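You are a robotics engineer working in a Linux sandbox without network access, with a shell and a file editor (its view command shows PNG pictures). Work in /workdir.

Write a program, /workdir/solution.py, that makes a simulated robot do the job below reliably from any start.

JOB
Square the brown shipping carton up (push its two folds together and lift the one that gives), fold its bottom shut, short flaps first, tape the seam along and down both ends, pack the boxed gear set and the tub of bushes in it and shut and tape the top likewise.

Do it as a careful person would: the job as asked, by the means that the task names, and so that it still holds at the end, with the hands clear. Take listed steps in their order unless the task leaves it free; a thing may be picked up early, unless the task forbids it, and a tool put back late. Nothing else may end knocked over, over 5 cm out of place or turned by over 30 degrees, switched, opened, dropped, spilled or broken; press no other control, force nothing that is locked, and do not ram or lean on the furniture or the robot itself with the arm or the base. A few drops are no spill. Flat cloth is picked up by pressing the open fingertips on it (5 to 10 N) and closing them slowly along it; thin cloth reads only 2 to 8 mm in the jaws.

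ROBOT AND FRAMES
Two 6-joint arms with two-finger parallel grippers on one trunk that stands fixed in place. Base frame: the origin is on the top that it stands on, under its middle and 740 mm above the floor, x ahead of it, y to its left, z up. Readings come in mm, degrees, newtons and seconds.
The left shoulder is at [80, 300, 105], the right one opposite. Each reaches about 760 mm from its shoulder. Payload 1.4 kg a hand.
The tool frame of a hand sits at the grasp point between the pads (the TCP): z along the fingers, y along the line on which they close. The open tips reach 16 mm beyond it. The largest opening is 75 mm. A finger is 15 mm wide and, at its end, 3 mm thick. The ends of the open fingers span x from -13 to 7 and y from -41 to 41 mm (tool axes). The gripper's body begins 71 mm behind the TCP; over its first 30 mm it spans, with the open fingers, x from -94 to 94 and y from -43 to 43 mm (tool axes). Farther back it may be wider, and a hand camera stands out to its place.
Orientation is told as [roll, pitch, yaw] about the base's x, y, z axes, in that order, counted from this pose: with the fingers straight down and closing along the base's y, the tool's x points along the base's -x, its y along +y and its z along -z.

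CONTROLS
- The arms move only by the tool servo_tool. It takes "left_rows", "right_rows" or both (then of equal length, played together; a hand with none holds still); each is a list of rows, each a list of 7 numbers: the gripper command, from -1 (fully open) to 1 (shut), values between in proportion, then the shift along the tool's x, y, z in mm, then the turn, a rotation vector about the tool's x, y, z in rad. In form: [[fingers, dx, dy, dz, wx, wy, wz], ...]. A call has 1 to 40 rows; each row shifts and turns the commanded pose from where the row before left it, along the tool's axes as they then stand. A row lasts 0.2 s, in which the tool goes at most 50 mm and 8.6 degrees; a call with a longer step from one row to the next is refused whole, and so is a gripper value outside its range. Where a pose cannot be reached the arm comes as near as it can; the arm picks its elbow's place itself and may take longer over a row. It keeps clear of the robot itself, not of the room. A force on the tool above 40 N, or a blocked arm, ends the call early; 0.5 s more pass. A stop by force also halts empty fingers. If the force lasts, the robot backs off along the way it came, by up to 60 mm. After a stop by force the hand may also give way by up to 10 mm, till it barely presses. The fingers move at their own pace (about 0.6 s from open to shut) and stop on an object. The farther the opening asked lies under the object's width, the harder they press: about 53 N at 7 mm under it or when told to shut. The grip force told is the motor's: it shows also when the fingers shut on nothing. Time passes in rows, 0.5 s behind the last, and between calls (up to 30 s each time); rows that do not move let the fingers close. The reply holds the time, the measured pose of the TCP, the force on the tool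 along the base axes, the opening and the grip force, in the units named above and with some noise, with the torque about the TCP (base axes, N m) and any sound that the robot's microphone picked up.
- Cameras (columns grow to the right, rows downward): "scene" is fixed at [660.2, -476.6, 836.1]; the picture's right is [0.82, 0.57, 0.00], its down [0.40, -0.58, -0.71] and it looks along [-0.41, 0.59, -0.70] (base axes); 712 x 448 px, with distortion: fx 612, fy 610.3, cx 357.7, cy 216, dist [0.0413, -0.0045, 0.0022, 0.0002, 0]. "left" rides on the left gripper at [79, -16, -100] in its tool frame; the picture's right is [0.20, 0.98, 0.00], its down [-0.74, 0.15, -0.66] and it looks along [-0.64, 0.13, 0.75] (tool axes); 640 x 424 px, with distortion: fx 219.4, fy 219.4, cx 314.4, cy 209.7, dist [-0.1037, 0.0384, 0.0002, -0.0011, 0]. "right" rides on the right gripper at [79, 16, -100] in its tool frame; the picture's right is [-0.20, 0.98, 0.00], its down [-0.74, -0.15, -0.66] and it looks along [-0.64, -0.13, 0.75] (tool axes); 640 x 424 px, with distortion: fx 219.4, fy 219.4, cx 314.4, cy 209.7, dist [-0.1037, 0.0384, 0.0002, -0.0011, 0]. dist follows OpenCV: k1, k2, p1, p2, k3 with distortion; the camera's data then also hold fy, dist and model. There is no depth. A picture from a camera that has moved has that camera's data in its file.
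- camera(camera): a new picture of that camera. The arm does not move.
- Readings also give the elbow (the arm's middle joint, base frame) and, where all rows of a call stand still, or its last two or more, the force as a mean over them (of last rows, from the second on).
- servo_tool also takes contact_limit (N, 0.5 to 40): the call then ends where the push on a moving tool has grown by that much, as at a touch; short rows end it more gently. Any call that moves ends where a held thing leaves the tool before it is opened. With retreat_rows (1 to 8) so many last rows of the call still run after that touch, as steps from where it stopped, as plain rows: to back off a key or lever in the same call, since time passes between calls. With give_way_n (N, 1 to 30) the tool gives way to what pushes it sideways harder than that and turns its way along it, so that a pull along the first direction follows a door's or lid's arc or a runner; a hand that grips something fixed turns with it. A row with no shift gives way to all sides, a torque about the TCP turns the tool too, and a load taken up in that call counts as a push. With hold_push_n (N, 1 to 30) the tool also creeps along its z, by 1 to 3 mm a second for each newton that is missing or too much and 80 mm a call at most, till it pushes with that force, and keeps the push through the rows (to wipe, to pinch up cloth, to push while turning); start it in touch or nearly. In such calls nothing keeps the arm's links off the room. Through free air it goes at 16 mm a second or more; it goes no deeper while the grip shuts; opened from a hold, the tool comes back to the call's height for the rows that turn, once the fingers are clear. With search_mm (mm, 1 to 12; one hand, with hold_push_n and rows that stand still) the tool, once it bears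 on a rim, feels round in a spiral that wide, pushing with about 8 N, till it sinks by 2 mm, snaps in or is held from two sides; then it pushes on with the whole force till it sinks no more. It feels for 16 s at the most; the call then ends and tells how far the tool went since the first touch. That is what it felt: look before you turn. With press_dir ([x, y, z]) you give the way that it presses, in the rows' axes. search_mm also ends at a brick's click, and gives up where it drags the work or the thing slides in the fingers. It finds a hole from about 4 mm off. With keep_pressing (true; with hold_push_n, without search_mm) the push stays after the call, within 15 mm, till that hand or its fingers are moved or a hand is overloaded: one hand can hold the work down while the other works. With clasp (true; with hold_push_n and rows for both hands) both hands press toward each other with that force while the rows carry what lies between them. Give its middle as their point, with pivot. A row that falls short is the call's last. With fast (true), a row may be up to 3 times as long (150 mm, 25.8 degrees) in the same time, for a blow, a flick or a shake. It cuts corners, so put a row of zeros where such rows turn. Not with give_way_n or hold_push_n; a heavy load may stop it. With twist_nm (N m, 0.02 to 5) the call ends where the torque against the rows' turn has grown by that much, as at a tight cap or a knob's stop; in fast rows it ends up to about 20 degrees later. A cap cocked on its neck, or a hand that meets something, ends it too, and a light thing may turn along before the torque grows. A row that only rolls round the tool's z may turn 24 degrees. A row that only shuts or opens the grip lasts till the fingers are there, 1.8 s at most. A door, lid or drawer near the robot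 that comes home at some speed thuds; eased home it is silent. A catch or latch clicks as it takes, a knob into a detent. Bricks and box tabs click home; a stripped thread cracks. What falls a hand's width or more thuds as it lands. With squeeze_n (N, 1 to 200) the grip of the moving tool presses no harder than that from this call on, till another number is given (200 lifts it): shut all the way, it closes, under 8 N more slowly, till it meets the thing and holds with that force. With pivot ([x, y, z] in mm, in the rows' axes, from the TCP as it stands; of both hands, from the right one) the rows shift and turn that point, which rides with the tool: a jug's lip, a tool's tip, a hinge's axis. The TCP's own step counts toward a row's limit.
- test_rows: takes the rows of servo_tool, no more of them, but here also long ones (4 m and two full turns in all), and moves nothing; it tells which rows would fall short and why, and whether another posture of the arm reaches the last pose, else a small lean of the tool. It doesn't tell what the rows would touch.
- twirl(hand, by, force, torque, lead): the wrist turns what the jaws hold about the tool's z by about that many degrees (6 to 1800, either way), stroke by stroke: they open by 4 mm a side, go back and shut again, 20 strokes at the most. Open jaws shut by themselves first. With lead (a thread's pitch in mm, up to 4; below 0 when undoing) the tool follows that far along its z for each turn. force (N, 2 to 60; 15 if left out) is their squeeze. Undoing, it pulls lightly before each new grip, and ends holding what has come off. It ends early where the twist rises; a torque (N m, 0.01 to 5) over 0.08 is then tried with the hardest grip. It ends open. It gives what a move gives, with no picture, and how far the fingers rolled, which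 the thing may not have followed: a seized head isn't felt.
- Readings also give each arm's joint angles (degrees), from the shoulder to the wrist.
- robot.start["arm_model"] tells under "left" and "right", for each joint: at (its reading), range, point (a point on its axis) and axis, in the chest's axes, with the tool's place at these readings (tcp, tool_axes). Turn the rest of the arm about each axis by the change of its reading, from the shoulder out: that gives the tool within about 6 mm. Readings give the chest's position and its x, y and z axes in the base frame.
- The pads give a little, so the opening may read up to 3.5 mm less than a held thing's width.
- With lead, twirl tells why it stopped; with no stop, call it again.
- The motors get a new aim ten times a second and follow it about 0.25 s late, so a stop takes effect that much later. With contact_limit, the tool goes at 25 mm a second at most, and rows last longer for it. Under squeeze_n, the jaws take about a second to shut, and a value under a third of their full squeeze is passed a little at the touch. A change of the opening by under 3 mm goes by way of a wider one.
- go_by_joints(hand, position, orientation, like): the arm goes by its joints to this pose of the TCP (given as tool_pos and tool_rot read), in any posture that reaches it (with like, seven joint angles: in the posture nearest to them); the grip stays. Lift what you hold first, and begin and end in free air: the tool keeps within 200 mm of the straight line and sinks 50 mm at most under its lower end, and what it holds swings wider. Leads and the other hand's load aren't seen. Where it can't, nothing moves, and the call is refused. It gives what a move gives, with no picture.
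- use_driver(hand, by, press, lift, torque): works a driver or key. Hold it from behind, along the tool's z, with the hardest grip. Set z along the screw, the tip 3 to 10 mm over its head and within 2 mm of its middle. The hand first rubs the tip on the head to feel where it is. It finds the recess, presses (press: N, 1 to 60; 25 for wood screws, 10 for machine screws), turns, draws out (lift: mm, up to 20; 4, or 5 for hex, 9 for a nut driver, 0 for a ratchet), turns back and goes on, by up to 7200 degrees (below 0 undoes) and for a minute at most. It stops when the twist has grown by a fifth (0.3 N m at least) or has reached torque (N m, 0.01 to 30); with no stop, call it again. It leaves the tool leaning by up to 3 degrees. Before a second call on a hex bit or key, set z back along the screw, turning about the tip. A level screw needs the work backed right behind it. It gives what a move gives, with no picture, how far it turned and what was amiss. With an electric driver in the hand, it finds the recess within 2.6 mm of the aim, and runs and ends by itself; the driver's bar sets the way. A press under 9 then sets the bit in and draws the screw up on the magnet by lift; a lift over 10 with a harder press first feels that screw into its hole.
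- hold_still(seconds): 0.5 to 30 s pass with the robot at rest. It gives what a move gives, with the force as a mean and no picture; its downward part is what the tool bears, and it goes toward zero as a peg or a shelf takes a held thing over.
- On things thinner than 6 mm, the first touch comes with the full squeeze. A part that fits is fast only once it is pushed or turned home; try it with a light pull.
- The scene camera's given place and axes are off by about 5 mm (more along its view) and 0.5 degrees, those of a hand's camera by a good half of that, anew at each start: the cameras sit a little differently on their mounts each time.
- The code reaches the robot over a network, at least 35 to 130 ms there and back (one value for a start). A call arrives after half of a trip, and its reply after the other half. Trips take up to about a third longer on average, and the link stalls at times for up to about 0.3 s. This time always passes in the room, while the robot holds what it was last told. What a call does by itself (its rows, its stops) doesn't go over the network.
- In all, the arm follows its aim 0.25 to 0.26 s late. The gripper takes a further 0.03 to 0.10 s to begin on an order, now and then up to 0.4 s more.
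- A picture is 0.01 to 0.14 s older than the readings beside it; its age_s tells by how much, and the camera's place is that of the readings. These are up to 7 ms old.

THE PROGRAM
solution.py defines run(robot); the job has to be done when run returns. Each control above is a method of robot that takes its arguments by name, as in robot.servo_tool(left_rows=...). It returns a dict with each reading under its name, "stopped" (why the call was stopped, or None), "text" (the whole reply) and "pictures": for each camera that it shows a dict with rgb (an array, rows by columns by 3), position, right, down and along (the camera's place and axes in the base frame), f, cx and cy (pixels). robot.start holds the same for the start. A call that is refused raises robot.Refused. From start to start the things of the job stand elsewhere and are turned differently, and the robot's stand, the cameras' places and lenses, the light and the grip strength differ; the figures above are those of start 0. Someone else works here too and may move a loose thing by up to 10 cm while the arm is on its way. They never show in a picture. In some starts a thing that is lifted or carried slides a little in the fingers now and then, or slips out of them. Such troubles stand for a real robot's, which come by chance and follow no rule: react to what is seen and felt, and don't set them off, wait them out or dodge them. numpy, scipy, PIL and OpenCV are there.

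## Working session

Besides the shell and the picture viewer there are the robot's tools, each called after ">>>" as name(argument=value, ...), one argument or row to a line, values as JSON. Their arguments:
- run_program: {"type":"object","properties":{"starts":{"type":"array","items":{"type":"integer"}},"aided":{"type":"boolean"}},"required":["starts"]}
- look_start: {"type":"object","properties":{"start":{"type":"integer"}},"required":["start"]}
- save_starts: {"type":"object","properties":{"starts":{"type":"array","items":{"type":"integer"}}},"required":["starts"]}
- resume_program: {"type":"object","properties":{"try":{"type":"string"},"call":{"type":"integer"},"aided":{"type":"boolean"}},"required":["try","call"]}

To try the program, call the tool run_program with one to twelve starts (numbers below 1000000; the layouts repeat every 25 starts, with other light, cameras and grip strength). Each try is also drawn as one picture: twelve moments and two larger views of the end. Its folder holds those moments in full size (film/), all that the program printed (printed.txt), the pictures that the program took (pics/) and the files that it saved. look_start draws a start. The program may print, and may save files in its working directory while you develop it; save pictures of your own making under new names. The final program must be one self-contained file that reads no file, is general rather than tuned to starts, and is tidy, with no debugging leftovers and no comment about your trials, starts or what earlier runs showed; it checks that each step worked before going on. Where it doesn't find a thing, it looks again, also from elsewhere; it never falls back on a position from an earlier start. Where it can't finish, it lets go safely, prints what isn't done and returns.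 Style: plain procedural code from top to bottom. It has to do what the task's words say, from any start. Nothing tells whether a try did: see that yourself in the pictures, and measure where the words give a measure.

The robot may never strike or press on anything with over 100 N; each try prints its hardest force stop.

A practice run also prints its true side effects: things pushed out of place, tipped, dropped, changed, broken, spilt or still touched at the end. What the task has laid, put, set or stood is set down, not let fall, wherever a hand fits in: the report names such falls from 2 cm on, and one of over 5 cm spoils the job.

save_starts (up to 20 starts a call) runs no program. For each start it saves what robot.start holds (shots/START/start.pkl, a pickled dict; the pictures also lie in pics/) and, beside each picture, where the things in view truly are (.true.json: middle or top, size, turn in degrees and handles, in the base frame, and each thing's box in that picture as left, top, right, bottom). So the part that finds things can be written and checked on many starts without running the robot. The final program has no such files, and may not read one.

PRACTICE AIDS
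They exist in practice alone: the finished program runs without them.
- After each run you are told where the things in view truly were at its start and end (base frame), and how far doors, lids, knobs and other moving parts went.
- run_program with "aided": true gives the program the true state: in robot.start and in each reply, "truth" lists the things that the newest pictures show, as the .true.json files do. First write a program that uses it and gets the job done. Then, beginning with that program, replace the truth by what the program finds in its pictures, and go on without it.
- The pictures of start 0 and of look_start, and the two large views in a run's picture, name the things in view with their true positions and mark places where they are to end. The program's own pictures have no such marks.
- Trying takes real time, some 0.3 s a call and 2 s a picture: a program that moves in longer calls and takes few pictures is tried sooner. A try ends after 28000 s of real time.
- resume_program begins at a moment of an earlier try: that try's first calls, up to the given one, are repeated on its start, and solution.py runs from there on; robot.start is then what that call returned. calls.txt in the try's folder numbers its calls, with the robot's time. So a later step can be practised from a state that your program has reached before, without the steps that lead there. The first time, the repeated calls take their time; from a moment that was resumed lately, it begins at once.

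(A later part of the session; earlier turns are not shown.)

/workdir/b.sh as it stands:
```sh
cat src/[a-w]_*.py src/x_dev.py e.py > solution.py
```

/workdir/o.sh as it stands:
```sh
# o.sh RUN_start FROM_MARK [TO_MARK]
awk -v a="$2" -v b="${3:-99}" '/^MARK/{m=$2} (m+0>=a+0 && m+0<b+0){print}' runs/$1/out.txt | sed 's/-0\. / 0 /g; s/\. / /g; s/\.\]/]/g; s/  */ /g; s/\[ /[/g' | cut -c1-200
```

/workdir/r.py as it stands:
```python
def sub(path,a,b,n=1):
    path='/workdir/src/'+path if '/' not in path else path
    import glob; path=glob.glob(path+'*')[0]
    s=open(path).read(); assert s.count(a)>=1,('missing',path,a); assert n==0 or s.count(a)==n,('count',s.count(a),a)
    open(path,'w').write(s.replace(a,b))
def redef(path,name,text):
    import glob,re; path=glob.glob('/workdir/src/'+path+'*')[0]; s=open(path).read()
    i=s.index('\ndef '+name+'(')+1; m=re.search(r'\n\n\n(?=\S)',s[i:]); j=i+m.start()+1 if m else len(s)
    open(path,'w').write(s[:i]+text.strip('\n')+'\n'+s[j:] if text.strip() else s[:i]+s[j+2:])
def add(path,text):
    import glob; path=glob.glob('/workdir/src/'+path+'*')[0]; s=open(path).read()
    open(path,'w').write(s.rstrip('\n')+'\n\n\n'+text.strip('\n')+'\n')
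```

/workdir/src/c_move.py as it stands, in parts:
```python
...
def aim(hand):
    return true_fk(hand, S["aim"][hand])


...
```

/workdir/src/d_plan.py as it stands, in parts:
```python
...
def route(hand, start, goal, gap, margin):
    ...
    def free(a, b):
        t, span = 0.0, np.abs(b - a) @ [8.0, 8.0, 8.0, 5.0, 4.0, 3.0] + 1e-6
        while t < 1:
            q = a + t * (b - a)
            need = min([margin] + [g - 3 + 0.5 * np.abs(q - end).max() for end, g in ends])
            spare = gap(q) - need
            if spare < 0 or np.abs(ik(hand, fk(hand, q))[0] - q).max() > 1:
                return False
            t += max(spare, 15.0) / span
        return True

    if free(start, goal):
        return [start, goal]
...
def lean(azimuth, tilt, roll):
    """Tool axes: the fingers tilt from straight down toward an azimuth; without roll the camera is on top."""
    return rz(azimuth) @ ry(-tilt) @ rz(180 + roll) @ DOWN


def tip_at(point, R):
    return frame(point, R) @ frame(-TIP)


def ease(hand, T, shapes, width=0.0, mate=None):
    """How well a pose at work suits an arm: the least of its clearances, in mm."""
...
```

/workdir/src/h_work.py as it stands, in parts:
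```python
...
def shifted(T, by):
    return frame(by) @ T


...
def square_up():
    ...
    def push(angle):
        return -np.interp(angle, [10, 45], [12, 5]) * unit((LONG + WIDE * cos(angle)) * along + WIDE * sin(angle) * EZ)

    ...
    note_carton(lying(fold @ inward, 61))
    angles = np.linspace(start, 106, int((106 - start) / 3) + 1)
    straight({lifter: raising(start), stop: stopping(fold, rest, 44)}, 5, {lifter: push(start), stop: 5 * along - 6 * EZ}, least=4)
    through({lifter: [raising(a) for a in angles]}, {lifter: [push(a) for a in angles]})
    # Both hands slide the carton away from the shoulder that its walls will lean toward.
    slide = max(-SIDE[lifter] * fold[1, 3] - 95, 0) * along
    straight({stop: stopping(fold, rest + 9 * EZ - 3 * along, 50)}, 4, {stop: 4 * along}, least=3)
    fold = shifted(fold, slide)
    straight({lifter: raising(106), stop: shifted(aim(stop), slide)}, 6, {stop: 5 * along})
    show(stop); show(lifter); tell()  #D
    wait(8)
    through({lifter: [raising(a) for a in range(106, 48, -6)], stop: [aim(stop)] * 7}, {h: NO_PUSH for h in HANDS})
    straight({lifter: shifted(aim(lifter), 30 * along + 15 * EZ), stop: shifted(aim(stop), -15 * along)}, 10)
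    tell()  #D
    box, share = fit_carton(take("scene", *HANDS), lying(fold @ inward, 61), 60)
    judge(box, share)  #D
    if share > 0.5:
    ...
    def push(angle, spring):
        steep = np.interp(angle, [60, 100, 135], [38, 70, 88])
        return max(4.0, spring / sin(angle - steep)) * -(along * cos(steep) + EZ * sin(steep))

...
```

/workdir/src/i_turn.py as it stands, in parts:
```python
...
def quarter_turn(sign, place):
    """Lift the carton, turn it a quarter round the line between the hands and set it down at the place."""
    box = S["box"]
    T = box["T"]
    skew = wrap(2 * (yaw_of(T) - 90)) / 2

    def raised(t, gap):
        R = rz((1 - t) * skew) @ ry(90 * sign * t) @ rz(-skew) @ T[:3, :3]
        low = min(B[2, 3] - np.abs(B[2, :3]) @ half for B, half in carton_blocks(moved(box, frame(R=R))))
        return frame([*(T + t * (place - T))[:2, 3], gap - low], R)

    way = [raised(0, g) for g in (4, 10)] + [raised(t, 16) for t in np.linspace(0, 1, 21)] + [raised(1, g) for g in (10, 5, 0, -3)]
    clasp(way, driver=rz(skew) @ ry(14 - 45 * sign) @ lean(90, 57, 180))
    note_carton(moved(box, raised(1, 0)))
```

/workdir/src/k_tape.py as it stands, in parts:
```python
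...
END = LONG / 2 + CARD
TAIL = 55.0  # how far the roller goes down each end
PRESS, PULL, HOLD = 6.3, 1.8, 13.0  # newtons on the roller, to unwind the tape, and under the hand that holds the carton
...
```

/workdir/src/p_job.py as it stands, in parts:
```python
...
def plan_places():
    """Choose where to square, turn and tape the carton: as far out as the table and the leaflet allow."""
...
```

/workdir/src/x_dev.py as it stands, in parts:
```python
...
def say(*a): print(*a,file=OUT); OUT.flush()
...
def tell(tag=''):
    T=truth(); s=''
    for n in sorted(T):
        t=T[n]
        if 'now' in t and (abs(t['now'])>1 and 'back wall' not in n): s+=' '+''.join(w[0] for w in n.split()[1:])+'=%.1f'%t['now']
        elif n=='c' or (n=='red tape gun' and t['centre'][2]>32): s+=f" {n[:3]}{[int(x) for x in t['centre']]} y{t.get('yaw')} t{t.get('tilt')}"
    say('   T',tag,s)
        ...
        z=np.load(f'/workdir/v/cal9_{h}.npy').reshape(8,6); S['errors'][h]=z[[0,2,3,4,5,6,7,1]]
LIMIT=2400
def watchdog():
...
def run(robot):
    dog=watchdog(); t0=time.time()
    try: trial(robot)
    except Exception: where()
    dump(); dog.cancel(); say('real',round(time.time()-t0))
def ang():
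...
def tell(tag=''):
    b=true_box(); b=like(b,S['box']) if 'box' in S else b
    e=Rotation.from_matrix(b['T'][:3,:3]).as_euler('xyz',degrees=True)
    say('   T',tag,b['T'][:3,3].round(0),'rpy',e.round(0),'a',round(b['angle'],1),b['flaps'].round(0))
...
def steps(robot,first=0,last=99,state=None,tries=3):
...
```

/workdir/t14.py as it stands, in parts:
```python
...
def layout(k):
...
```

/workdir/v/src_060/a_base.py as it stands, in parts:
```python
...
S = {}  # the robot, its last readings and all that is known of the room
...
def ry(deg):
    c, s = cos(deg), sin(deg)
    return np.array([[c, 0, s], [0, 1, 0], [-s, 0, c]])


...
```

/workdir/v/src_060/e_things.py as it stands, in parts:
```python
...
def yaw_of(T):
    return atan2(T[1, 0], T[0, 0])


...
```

View /workdir/v/a.png

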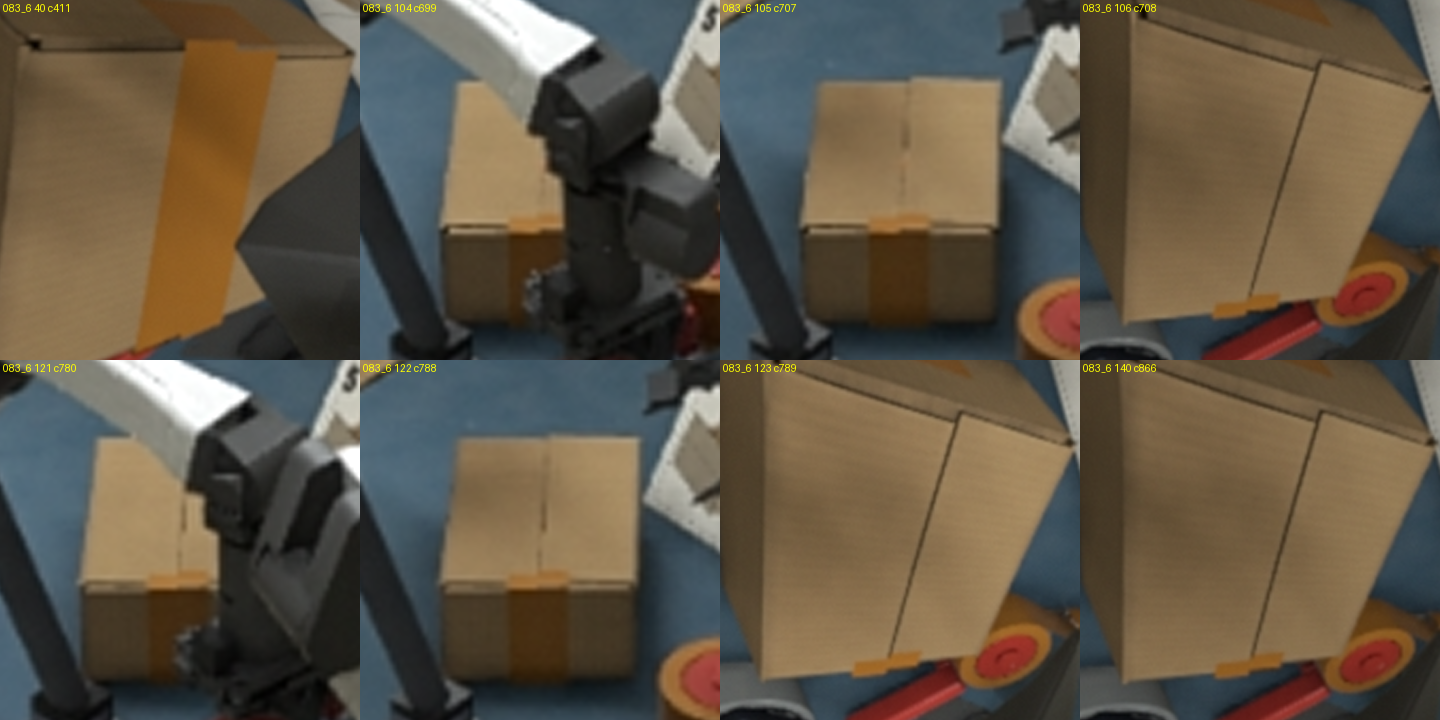

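```bash
cd /workdir && python3 - <<'EOF'
from r import *
sub('k_','''    else:
        return False
    tell()  #D
''','''    else:
        return False
    S["heard"] = S["heard"].rpartition("rip")[2]
    tell()  #D
''')
sub('k_','TAIL = 55.0','TAIL = 53.0')
EOF
sh o.sh 083_start6 5 6 | cut -c1-130; sed -n 460,468p runs/083_start6/calls.txt; cat lib.py; cat src/b_see.py | sed -n 1,200p | grep -n "BALLS\|def arm_balls" 
```

```text
MARK 5 call 434 t 848.0
easiest left 24 [-75 50 -80]
easiest right 31 [90 58 -135]
slack 8.4
 on [6 -16 18] [-1 4 25]
 on [2 -11 12] [2 0 23]
 T [232 86 123] rpy [0 0 -93] a 87.6 [91 91 90 90 1 -1 0 1]
 V 0.73 [241 89 120] yaw -90 a 87 [90 90 90 90 4 1 2 -0] | err [9 4 -3] 1.8 -1.0 [-1 0 0 0 3 2 2 -1]
easiest left 27 [-65 50 -80]
slack 6.3
 on [-19 -12 -4] [20 -3 -7]
 on [-6 -12 8] [13 -5 -0]
 T [220 80 82] rpy [-89 1 -91] a 87.6 [90 90 90 90 1 -1 0 1]
 V 0.66 [227 87 80] yaw -89 a 88 [90 90 90 90 4 0 1 -0] | err [9 6 1] 1.3 0.4 [0 0 0 0 2 1 1 -1]
easiest left 28 [-75 58 -60]
slack 5.7
 on [-1 -11 10] [5 -3 17]
 on [13 -11 7] [-3 -5 11]
 T [216 81 53] rpy [-180 -1 -92] a 87.6 [90 90 90 90 1 -1 0 1]
 ! 466 ['the right forearm leant on something, up to 6 N']
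 V 0.75 [225 86 52] yaw -91 a 87 [90 90 90 90 1 -2 2 2] | err [10 5 1] 1.1 -0.4 [0 0 0 0 -1 -1 2 1]
easiest left 30 [-90 42 -35]
easiest right 26 [90 58 -135]
slack 5.1
 on [12 -12 -18] [-19 -3 -16]
 on [5 -16 -18] [-16 5 -15]
 T [233 94 56] rpy [-180 -3 -145] a 87.6 [90 90 90 90 1 -1 0 1]
 V 0.73 [242 99 51] yaw -144 a 88 [90 90 90 90 3 -1 3 -1] | err [8 5 0] 0.9 0.3 [0 0 0 0 2 0 3 -2]
460 908.5 s camera
461 912.4 s servo_tool
462 916.6 s servo_tool
463 918.2 s servo_tool
464 919.5 s servo_tool
465 925.5 s servo_tool
466 927.2 s servo_tool
467 932.9 s servo_tool
468 937.8 s servo_tool
import glob,pickle,numpy as np
for f in sorted(glob.glob('/workdir/src/[a-w]_*.py')): exec(open(f).read())
np.set_printoptions(suppress=True,precision=1,linewidth=200)
class Fake:
    def __init__(s,k): s.start=pickle.load(open(f'/workdir/shots/{k}/start.pkl','rb'))
TIP=np.array([0,0,15.])
def chk(h,T,w=0,ign=('arm','table')):
    q,sp=ik(h,T); return q.round(0),round(sp),round(room(h,ign,width=w)(q))
begin(Fake(9))
import itertools
def search(h,pts,boxes,azs,tilts,rolls,width=0,top=6,daz=None):
    out=[]
    shapes=[carton_blocks(b) if isinstance(b,dict) else b for b in boxes]
    daz=daz if daz is not None else [0]*len(pts)
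    for az,t,r in itertools.product(azs,tilts,rolls):
        worst=None
        for p,sh,d in zip(pts,shapes,daz):
            T=tip_at(p,lean(az+d,t,r))
            if ik(h,T)[1]<0: worst=None;break
            e=ease(h,T,sh,width); worst=e if worst is None else np.minimum(worst,e)
        if worst is not None: out.append((round(worst.min()),az,t,r,worst.round(0)))
    out.sort(key=lambda o:-o[0])
    for o in out[:top]: print('  ',h,*o)

def say(*a): print(*a)
import copy
def mkview(e,state=False):
    S['now']=e['now']; S['told']=e['told'] if 'told' in e else {h:ik(h,e['cmd'][h])[0] for h in HANDS}
    if 'png' in e['pic']: e['pic']['rgb']=cv2.imdecode(e['pic']['png'],1)
    if state: S.update(copy.deepcopy(e['S']))
    return new_view(e['cam'],e['pic'])
def draw(v,blocks,col=(0,255,0),im=None):
    im=v['rgb'].copy() if im is None else im
    for u in project(v,contours(v,blocks,True)[0]): cv2.circle(im,tuple(u.round().astype(int)),1,col,-1)
    return im
from tools import sheet
import time
PAL={'table':(40,90,120),'card':(200,150,90),'white':(255,255,255),'red':(255,0,0),'orange':(255,140,0),'blue':(0,0,255)}
def classes(v):
    P=np.array([likeness(v,k) for k in PAL]); return (np.array(list(PAL.values()))[P.argmax(0)]*P.max(0)[...,None]).astype(np.uint8)
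def crop(v,im,p,r,size=240):
    u=project(v,np.array(p,float)); k=size/2/(r*v['f']/np.linalg.norm(v['T'][:3,3]-p))
    return cv2.warpAffine(im,np.array([[k,0,size/2-k*u[0]],[0,k,size/2-k*u[1]]]),(size,size),flags=cv2.INTER_CUBIC),lambda P:(project(v,P)-u)*k+size/2
def cropdraw(v,p,r,blocks,size=240,more=None):
    im,f=crop(v,v['rgb'],p,r,size)
    for B,col in ((more,(255,0,255)),(blocks,(0,255,0))):
        if B is not None:
            for u in f(contours(v,B,True)[0]): cv2.circle(im,tuple(u.round().astype(int)),1,col,-1)
    return im
WALLS=['left','right','front','back']
def true_box_of(es,guess):
    T={}
    for e in es: T.update({t['name'].replace('brown shipping carton','c'):t for t in e['truth']})
    names=[f'c {w} wall' for w in WALLS]+[f'c {w} {e} flap' for e in ('bottom','top') for w in WALLS]; names[2]='c'
    a=2.; f=np.zeros(8)
    for n in names[:2]:
        if n in T: a=T[n]['now']
    if names[3] in T: a=180-T[names[3]]['now']
    for k in range(8): f[k]=T[names[4+k]]['now'] if names[4+k] in T else (90 if guess['flaps'][k]>60 else 0)
    B=carton_blocks(carton(np.eye(4),a,f)); I=[i for i,n in enumerate(names) if n in T]
    P=np.array([B[i][0][:3,3] for i in I]); Q=np.array([T[names[i]]['centre'] for i in I])
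    R=Rotation.align_vectors(Q-Q.mean(0),P-P.mean(0))[0].as_matrix()
    b=carton(frame(Q.mean(0)-R@P.mean(0),R),a,f)
    return min([b,spun(b)],key=lambda c:apart(c['T'],guess['T'])[1])
def groups(run):
    L=pickle.load(open(f'runs/{run}/log.pkl','rb')); G=[]
    for i,e in enumerate(L):
        e['i']=i
        if G and e['call']==G[-1][-1]['call']+1 and e['cam']!='scene': G[-1].append(e)
        else: G.append([e])
    return G
def err(b,t): return f"{(b['T']-t['T'])[:3,3].round(0)} {apart(b['T'],t['T'])[1]:.1f} a{b['angle']-t['angle']:.1f} {(b['flaps']-t['flaps']).round(0).astype(int)}"
4:FINGER_BALLS = np.array([[0, 1.5, 12, 4], [-3, 3, 0, 7], [-2, 6, -15, 9], [-16, 5, -13, 8], [-2, 10, -32, 12],
7:PALM_BALLS = np.array([[-22, 22, -82, 24], [-22, -22, -82, 24], [-66, 22, -84, 26], [-66, -22, -84, 26],
14:    finger = FINGER_BALLS + [0, opening / 2, 0, 0]
16:    balls = np.vstack([both, PALM_BALLS * [1, SIDE[hand], 1, 1]])
20:def arm_balls(hand, q, opening):
```

```bash
cd /workdir && cat src/b_see.py; cat t14.py
```

```text
# ---------------------------------------------------------------- shapes

FINGER_BALLS = np.array([[0, 1.5, 12, 4], [-3, 3, 0, 7], [-2, 6, -15, 9], [-16, 5, -13, 8], [-2, 10, -32, 12],
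                         [-24, 9, -30, 11], [-2, 13, -50, 14], [-26, 13, -50, 14], [-50, 13, -54, 13],
                         [-76, 13, -62, 13]])
PALM_BALLS = np.array([[-22, 22, -82, 24], [-22, -22, -82, 24], [-66, 22, -84, 26], [-66, -22, -84, 26],
                       [-44, 0, -112, 32], [-44, 0, -150, 31], [-44, 0, -180, 31], [-82, 0, -112, 21],
                       [10, -7, -115, 9], [35, -10, -115, 9], [58, -13, -112, 9], [82, -16, -108, 19]], float)


def hand_balls(hand, T, opening):
    """Balls (x, y, z, radius) that cover a hand, fingers first."""
    finger = FINGER_BALLS + [0, opening / 2, 0, 0]
    both = np.stack([finger, finger * [1, -1, 1, 1]], 1).reshape(-1, 4)
    balls = np.vstack([both, PALM_BALLS * [1, SIDE[hand], 1, 1]])
    return np.column_stack([at(T, balls[:, :3]), balls[:, 3]])


def arm_balls(hand, q, opening):
    """Balls that cover an arm, hand first."""
    T, p, a = chain(hand, q)
    back = rz(q[0]) @ ry(q[1] + q[2]) @ (-60.0 * EX)
    balls = [[*(p[4] + 62 * a[4]), 36], [*(p[3] + 25 * a[4] + 0.3 * (p[4] - p[3])), 36], [*p[3], 42]]
    balls += [[*(p[3] + t * (p[2] + back - p[3])), 35] for t in (0.2, 0.4, 0.6, 0.8)]
    balls += [[*(p[2] + 0.2 * back), 50]]
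    balls += [[*(p[2] + t * (p[1] - p[2])), 38] for t in (0.2, 0.4, 0.6, 0.8)]
    balls += [[*p[1], 45], [*(p[0] - 60 * EZ), 42], [*(p[0] + [0, 75, -70]), 48], [*(p[0] + [0, -75, -70]), 48]]
    return np.vstack([hand_balls(hand, T, opening), balls])


def block(T, low, high):
    """A box given by two corners in the frame T: its middle frame and half sizes."""
    low, high = np.asarray(low, float), np.asarray(high, float)
    return T @ frame((low + high) / 2), np.abs(high - low) / 2


def first_hit(origin, rays, blocks):
    """How far each ray goes till it meets one of the boxes, and which one."""
    best, which = np.full(len(rays), np.inf), np.full(len(rays), -1)
    for k, (T, half) in enumerate(blocks):
        o = T[:3, :3].T @ (origin - T[:3, 3])
        d = rays @ T[:3, :3] + 1e-12
        a, b = (-half - o) / d, (half - o) / d
        near, far = np.minimum(a, b).max(1), np.maximum(a, b).min(1)
        hit = (near < far) & (near > 0) & (near < best)
        best[hit], which[hit] = near[hit], k
    return best, which


def first_ball(origin, rays, balls):
    """How far each ray goes till it meets one of the balls, which count a little larger with distance."""
    c = balls[:, :3] - origin
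    along = rays @ c.T
    size = balls[:, 3] + np.minimum(12.0, 0.03 * np.linalg.norm(c, axis=1))
    hit = ((c * c).sum(1) - along ** 2 < size ** 2) & (along > 0)
    return np.where(hit, along - balls[:, 3], 1e4).min(1)


def drum(T, radius, low, high, count=8):
    """Boxes that together make an upright cylinder."""
    a = radius * (1 + cos(90 / count)) / 2
    b = a * np.tan(np.pi / 2 / count)
    return [block(T @ frame(R=rz(180 * k / count)), [-a, -b, low], [a, b, high]) for k in range(count)]


def lattice(xs, ys, zs):
    return np.stack(np.meshgrid(xs, ys, zs, indexing="ij"), -1).reshape(-1, 3).astype(float)


def ring(x, y, z, radius):
    angles = np.arange(0, 360, 22.5)
    return np.column_stack([x + radius * cos(angles), y + radius * sin(angles), np.full(len(angles), z)])


def border(a, b, z):
    """Points round a rectangle with these half sides."""
    return np.vstack([lattice(np.linspace(-a, a, 9), [-b, b], z), lattice([-a, a], np.linspace(-b, b, 7), z)])
from lib import *
import lib,json,sys
def layout(k):
    T={}
    for c in ('scene','left','right'):
        for t in json.load(open(f'shots/{k}/pics/000_{c}.true.json'))['things']: T[t['name']]=t
    for d in glob.glob(f'runs/0[6-9]*_start{k}/log.pkl'):
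        for e in pickle.load(open(d,'rb'))[:26]:
            for t in e['truth'] or []: T.setdefault(t['name'],t)
    begin(Fake(k)); t=T['brown shipping carton inside']; B=t['yaw']<0
    m=spot(*t['top'][:2],t['yaw'])@spot(75,43,0); note_carton(flat_at(m))
    for n,tn,d in (('gear set','boxed gear set',None),('tub','tub of bushes',None),('gun','red tape gun',spot(200,-480,10) if B else spot(130,520,-170)),('leaflet','carton leaflet',spot(-165,220,90))):
        note(n,spot(*T[tn]['centre'][:2],T[tn]['yaw']*(n!='tub')) if tn in T else d if d is not None else spot(150,-200,0))
    e=({14:350,21:350,17:300}).get(k,400)
    S['table']=(spot(300,-60 if k==22 else -170,0),np.array([350,600])) if B else (spot(e-350,220,0),np.array([350,600]))
    for h in HANDS: S['aim'][h]=HOME
    return m
if __name__=='__main__':
    def pick_(h,n,w): in_hand(h,n,best_grip(h,n,S[n],w)[0]); print('   ease',round(best_grip(h,n,S[n],w)[1]),end='')
    def put_(h,p): n=S['holds'][h]; empty(h); note(n,p)
    lib.pick=pick_; lib.put=put_; lib.say=lambda *a:print(' |',*a[1:],end='')
    for k in eval(sys.argv[1]):
        m=layout(k); t=time.time(); print(k,end='')
        try:
            clear_table()
            note_carton(carton(shifted(S['station'],123*EZ),90,[90,90,45,45,0,0,0,0])); hand_to('left','gun'); print(' L',round(best_grip('left','gun',S['gun'],True)[1]),end='')
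        except Trouble as e: print(' FAIL',e,end='')
        print(' t',round(time.time()-t))
```

```bash
cd /workdir && cat > t26.py <<'EOF'
from t14 import *
lib.say=lambda *a:None
for k in (0,4,5,6,12,15,22,23,24):
    layout(k); plan_places(); S['things']={'leaflet':S['things']['leaflet']}; x=S['stand'][0,3]
    print(k,x,S['leaflet'][:2,3],round(yaw_of(S['leaflet'])),end=' | ')
    for z in (50,79,123):
        print('z',z,' '.join('%d'%ease('right',tip_at([x,-26,z],ry(p)@lean(90,57,180)),None,52).min() for p in (-58,-49,-40,-31,32,41,50,59)),end=' | ')
    print()
EOF
python3 t26.py
```

```text
0 235.0 [-168.  264.] 88 | z 50 -11 -3 5 15 45 37 29 20 | z 79 -3 6 15 25 47 37 29 20 | z 123 12 23 33 43 47 37 29 20 | 
4 235.0 [507. -64.] -86 | z 50 -11 -3 5 15 45 37 29 20 | z 79 -3 6 15 25 47 37 29 20 | z 123 12 23 33 43 47 37 29 20 | 
5 215.0 [ 447. -184.] -92 | z 50 -13 -5 2 11 45 38 15 -10 | z 79 -5 4 13 22 49 38 28 3 | z 123 11 21 31 40 49 38 29 20 | Traceback (most recent call last):
  File "/workdir/t26.py", line 4, in <module>
    layout(k); plan_places(); S['things']={'leaflet':S['things']['leaflet']}; x=S['stand'][0,3]
    ~~~~~~^^^
  File "/workdir/t14.py", line 8, in layout
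    for e in pickle.load(open(d,'rb'))[:26]:
             ~~~~~~~~~~~^^^^^^^^^^^^^^
EOFError: Ran out of input
```

```bash
cd /workdir && rm runs/080_start6/log.pkl; sed -i 's/runs\/0\[6-9\]\*_start/runs\/0[67][0-7]_start/' t14.py; sed -i 's/(0,4,5,6,12/(6,12/' t26.py; python3 t26.py
```

```text
6 210.0 [ 464. -108.] -100 | z 50 -14 -6 2 10 45 39 29 4 | z 79 -5 3 12 21 49 39 29 18 | z 123 11 21 30 39 49 39 29 20 | 
12 235.0 [501. -91.] -93 | z 50 -11 -3 5 15 45 37 29 13 | z 79 -3 6 15 25 47 37 29 20 | z 123 12 23 33 43 47 37 29 20 | 
15 235.0 [ 482. -238.] -96 | z 50 -11 -3 5 15 45 37 29 8 | z 79 -3 6 15 25 47 37 29 20 | z 123 12 23 33 43 47 37 29 20 | 
22 205.0 [441.  65.] -87 | z 50 -14 -6 1 9 45 39 27 2 | z 79 -5 3 12 20 50 39 29 15 | z 123 10 20 30 39 50 39 29 20 | 
23 215.0 [ 471. -228.] -83 | z 50 -13 -5 2 11 45 38 22 -2 | z 79 -5 4 13 22 49 38 29 11 | z 123 11 21 31 40 49 38 29 20 | 
24 220.0 [482. -78.] -102 | z 50 -13 -5 3 12 45 38 28 3 | z 79 -4 4 13 22 48 38 29 16 | z 123 11 21 31 40 48 38 29 20 | 
```

```bash
cd /workdir && python3 - <<'EOF'
from r import *
sub('i_','ry(14 - 45 * sign)','ry(6 - 45 * sign)')
sub('x_','LIMIT=2400','LIMIT=3000')
sub('x_',"say('real',round(time.time()-t0))","import resource; u=resource.getrusage(0); say('real',round(time.time()-t0),'cpu',round(u.ru_utime),'MB',u.ru_maxrss//1000)")
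sub('h_','stop: shifted(aim(stop), slide)}, 6, {stop: 5 * along})','stop: shifted(aim(stop), slide)}, 6, {stop: 4.5 * along, lifter: 0.7 * push(106)})')
EOF
cat > e.py <<'EOF'
def trial(robot):
    S['far']=True; steps(robot)
EOF
sh b.sh; free -m | head -2
```

```text
               total        used        free      shared  buff/cache   available
Mem:            3984         358        3119          13         734        3625
```

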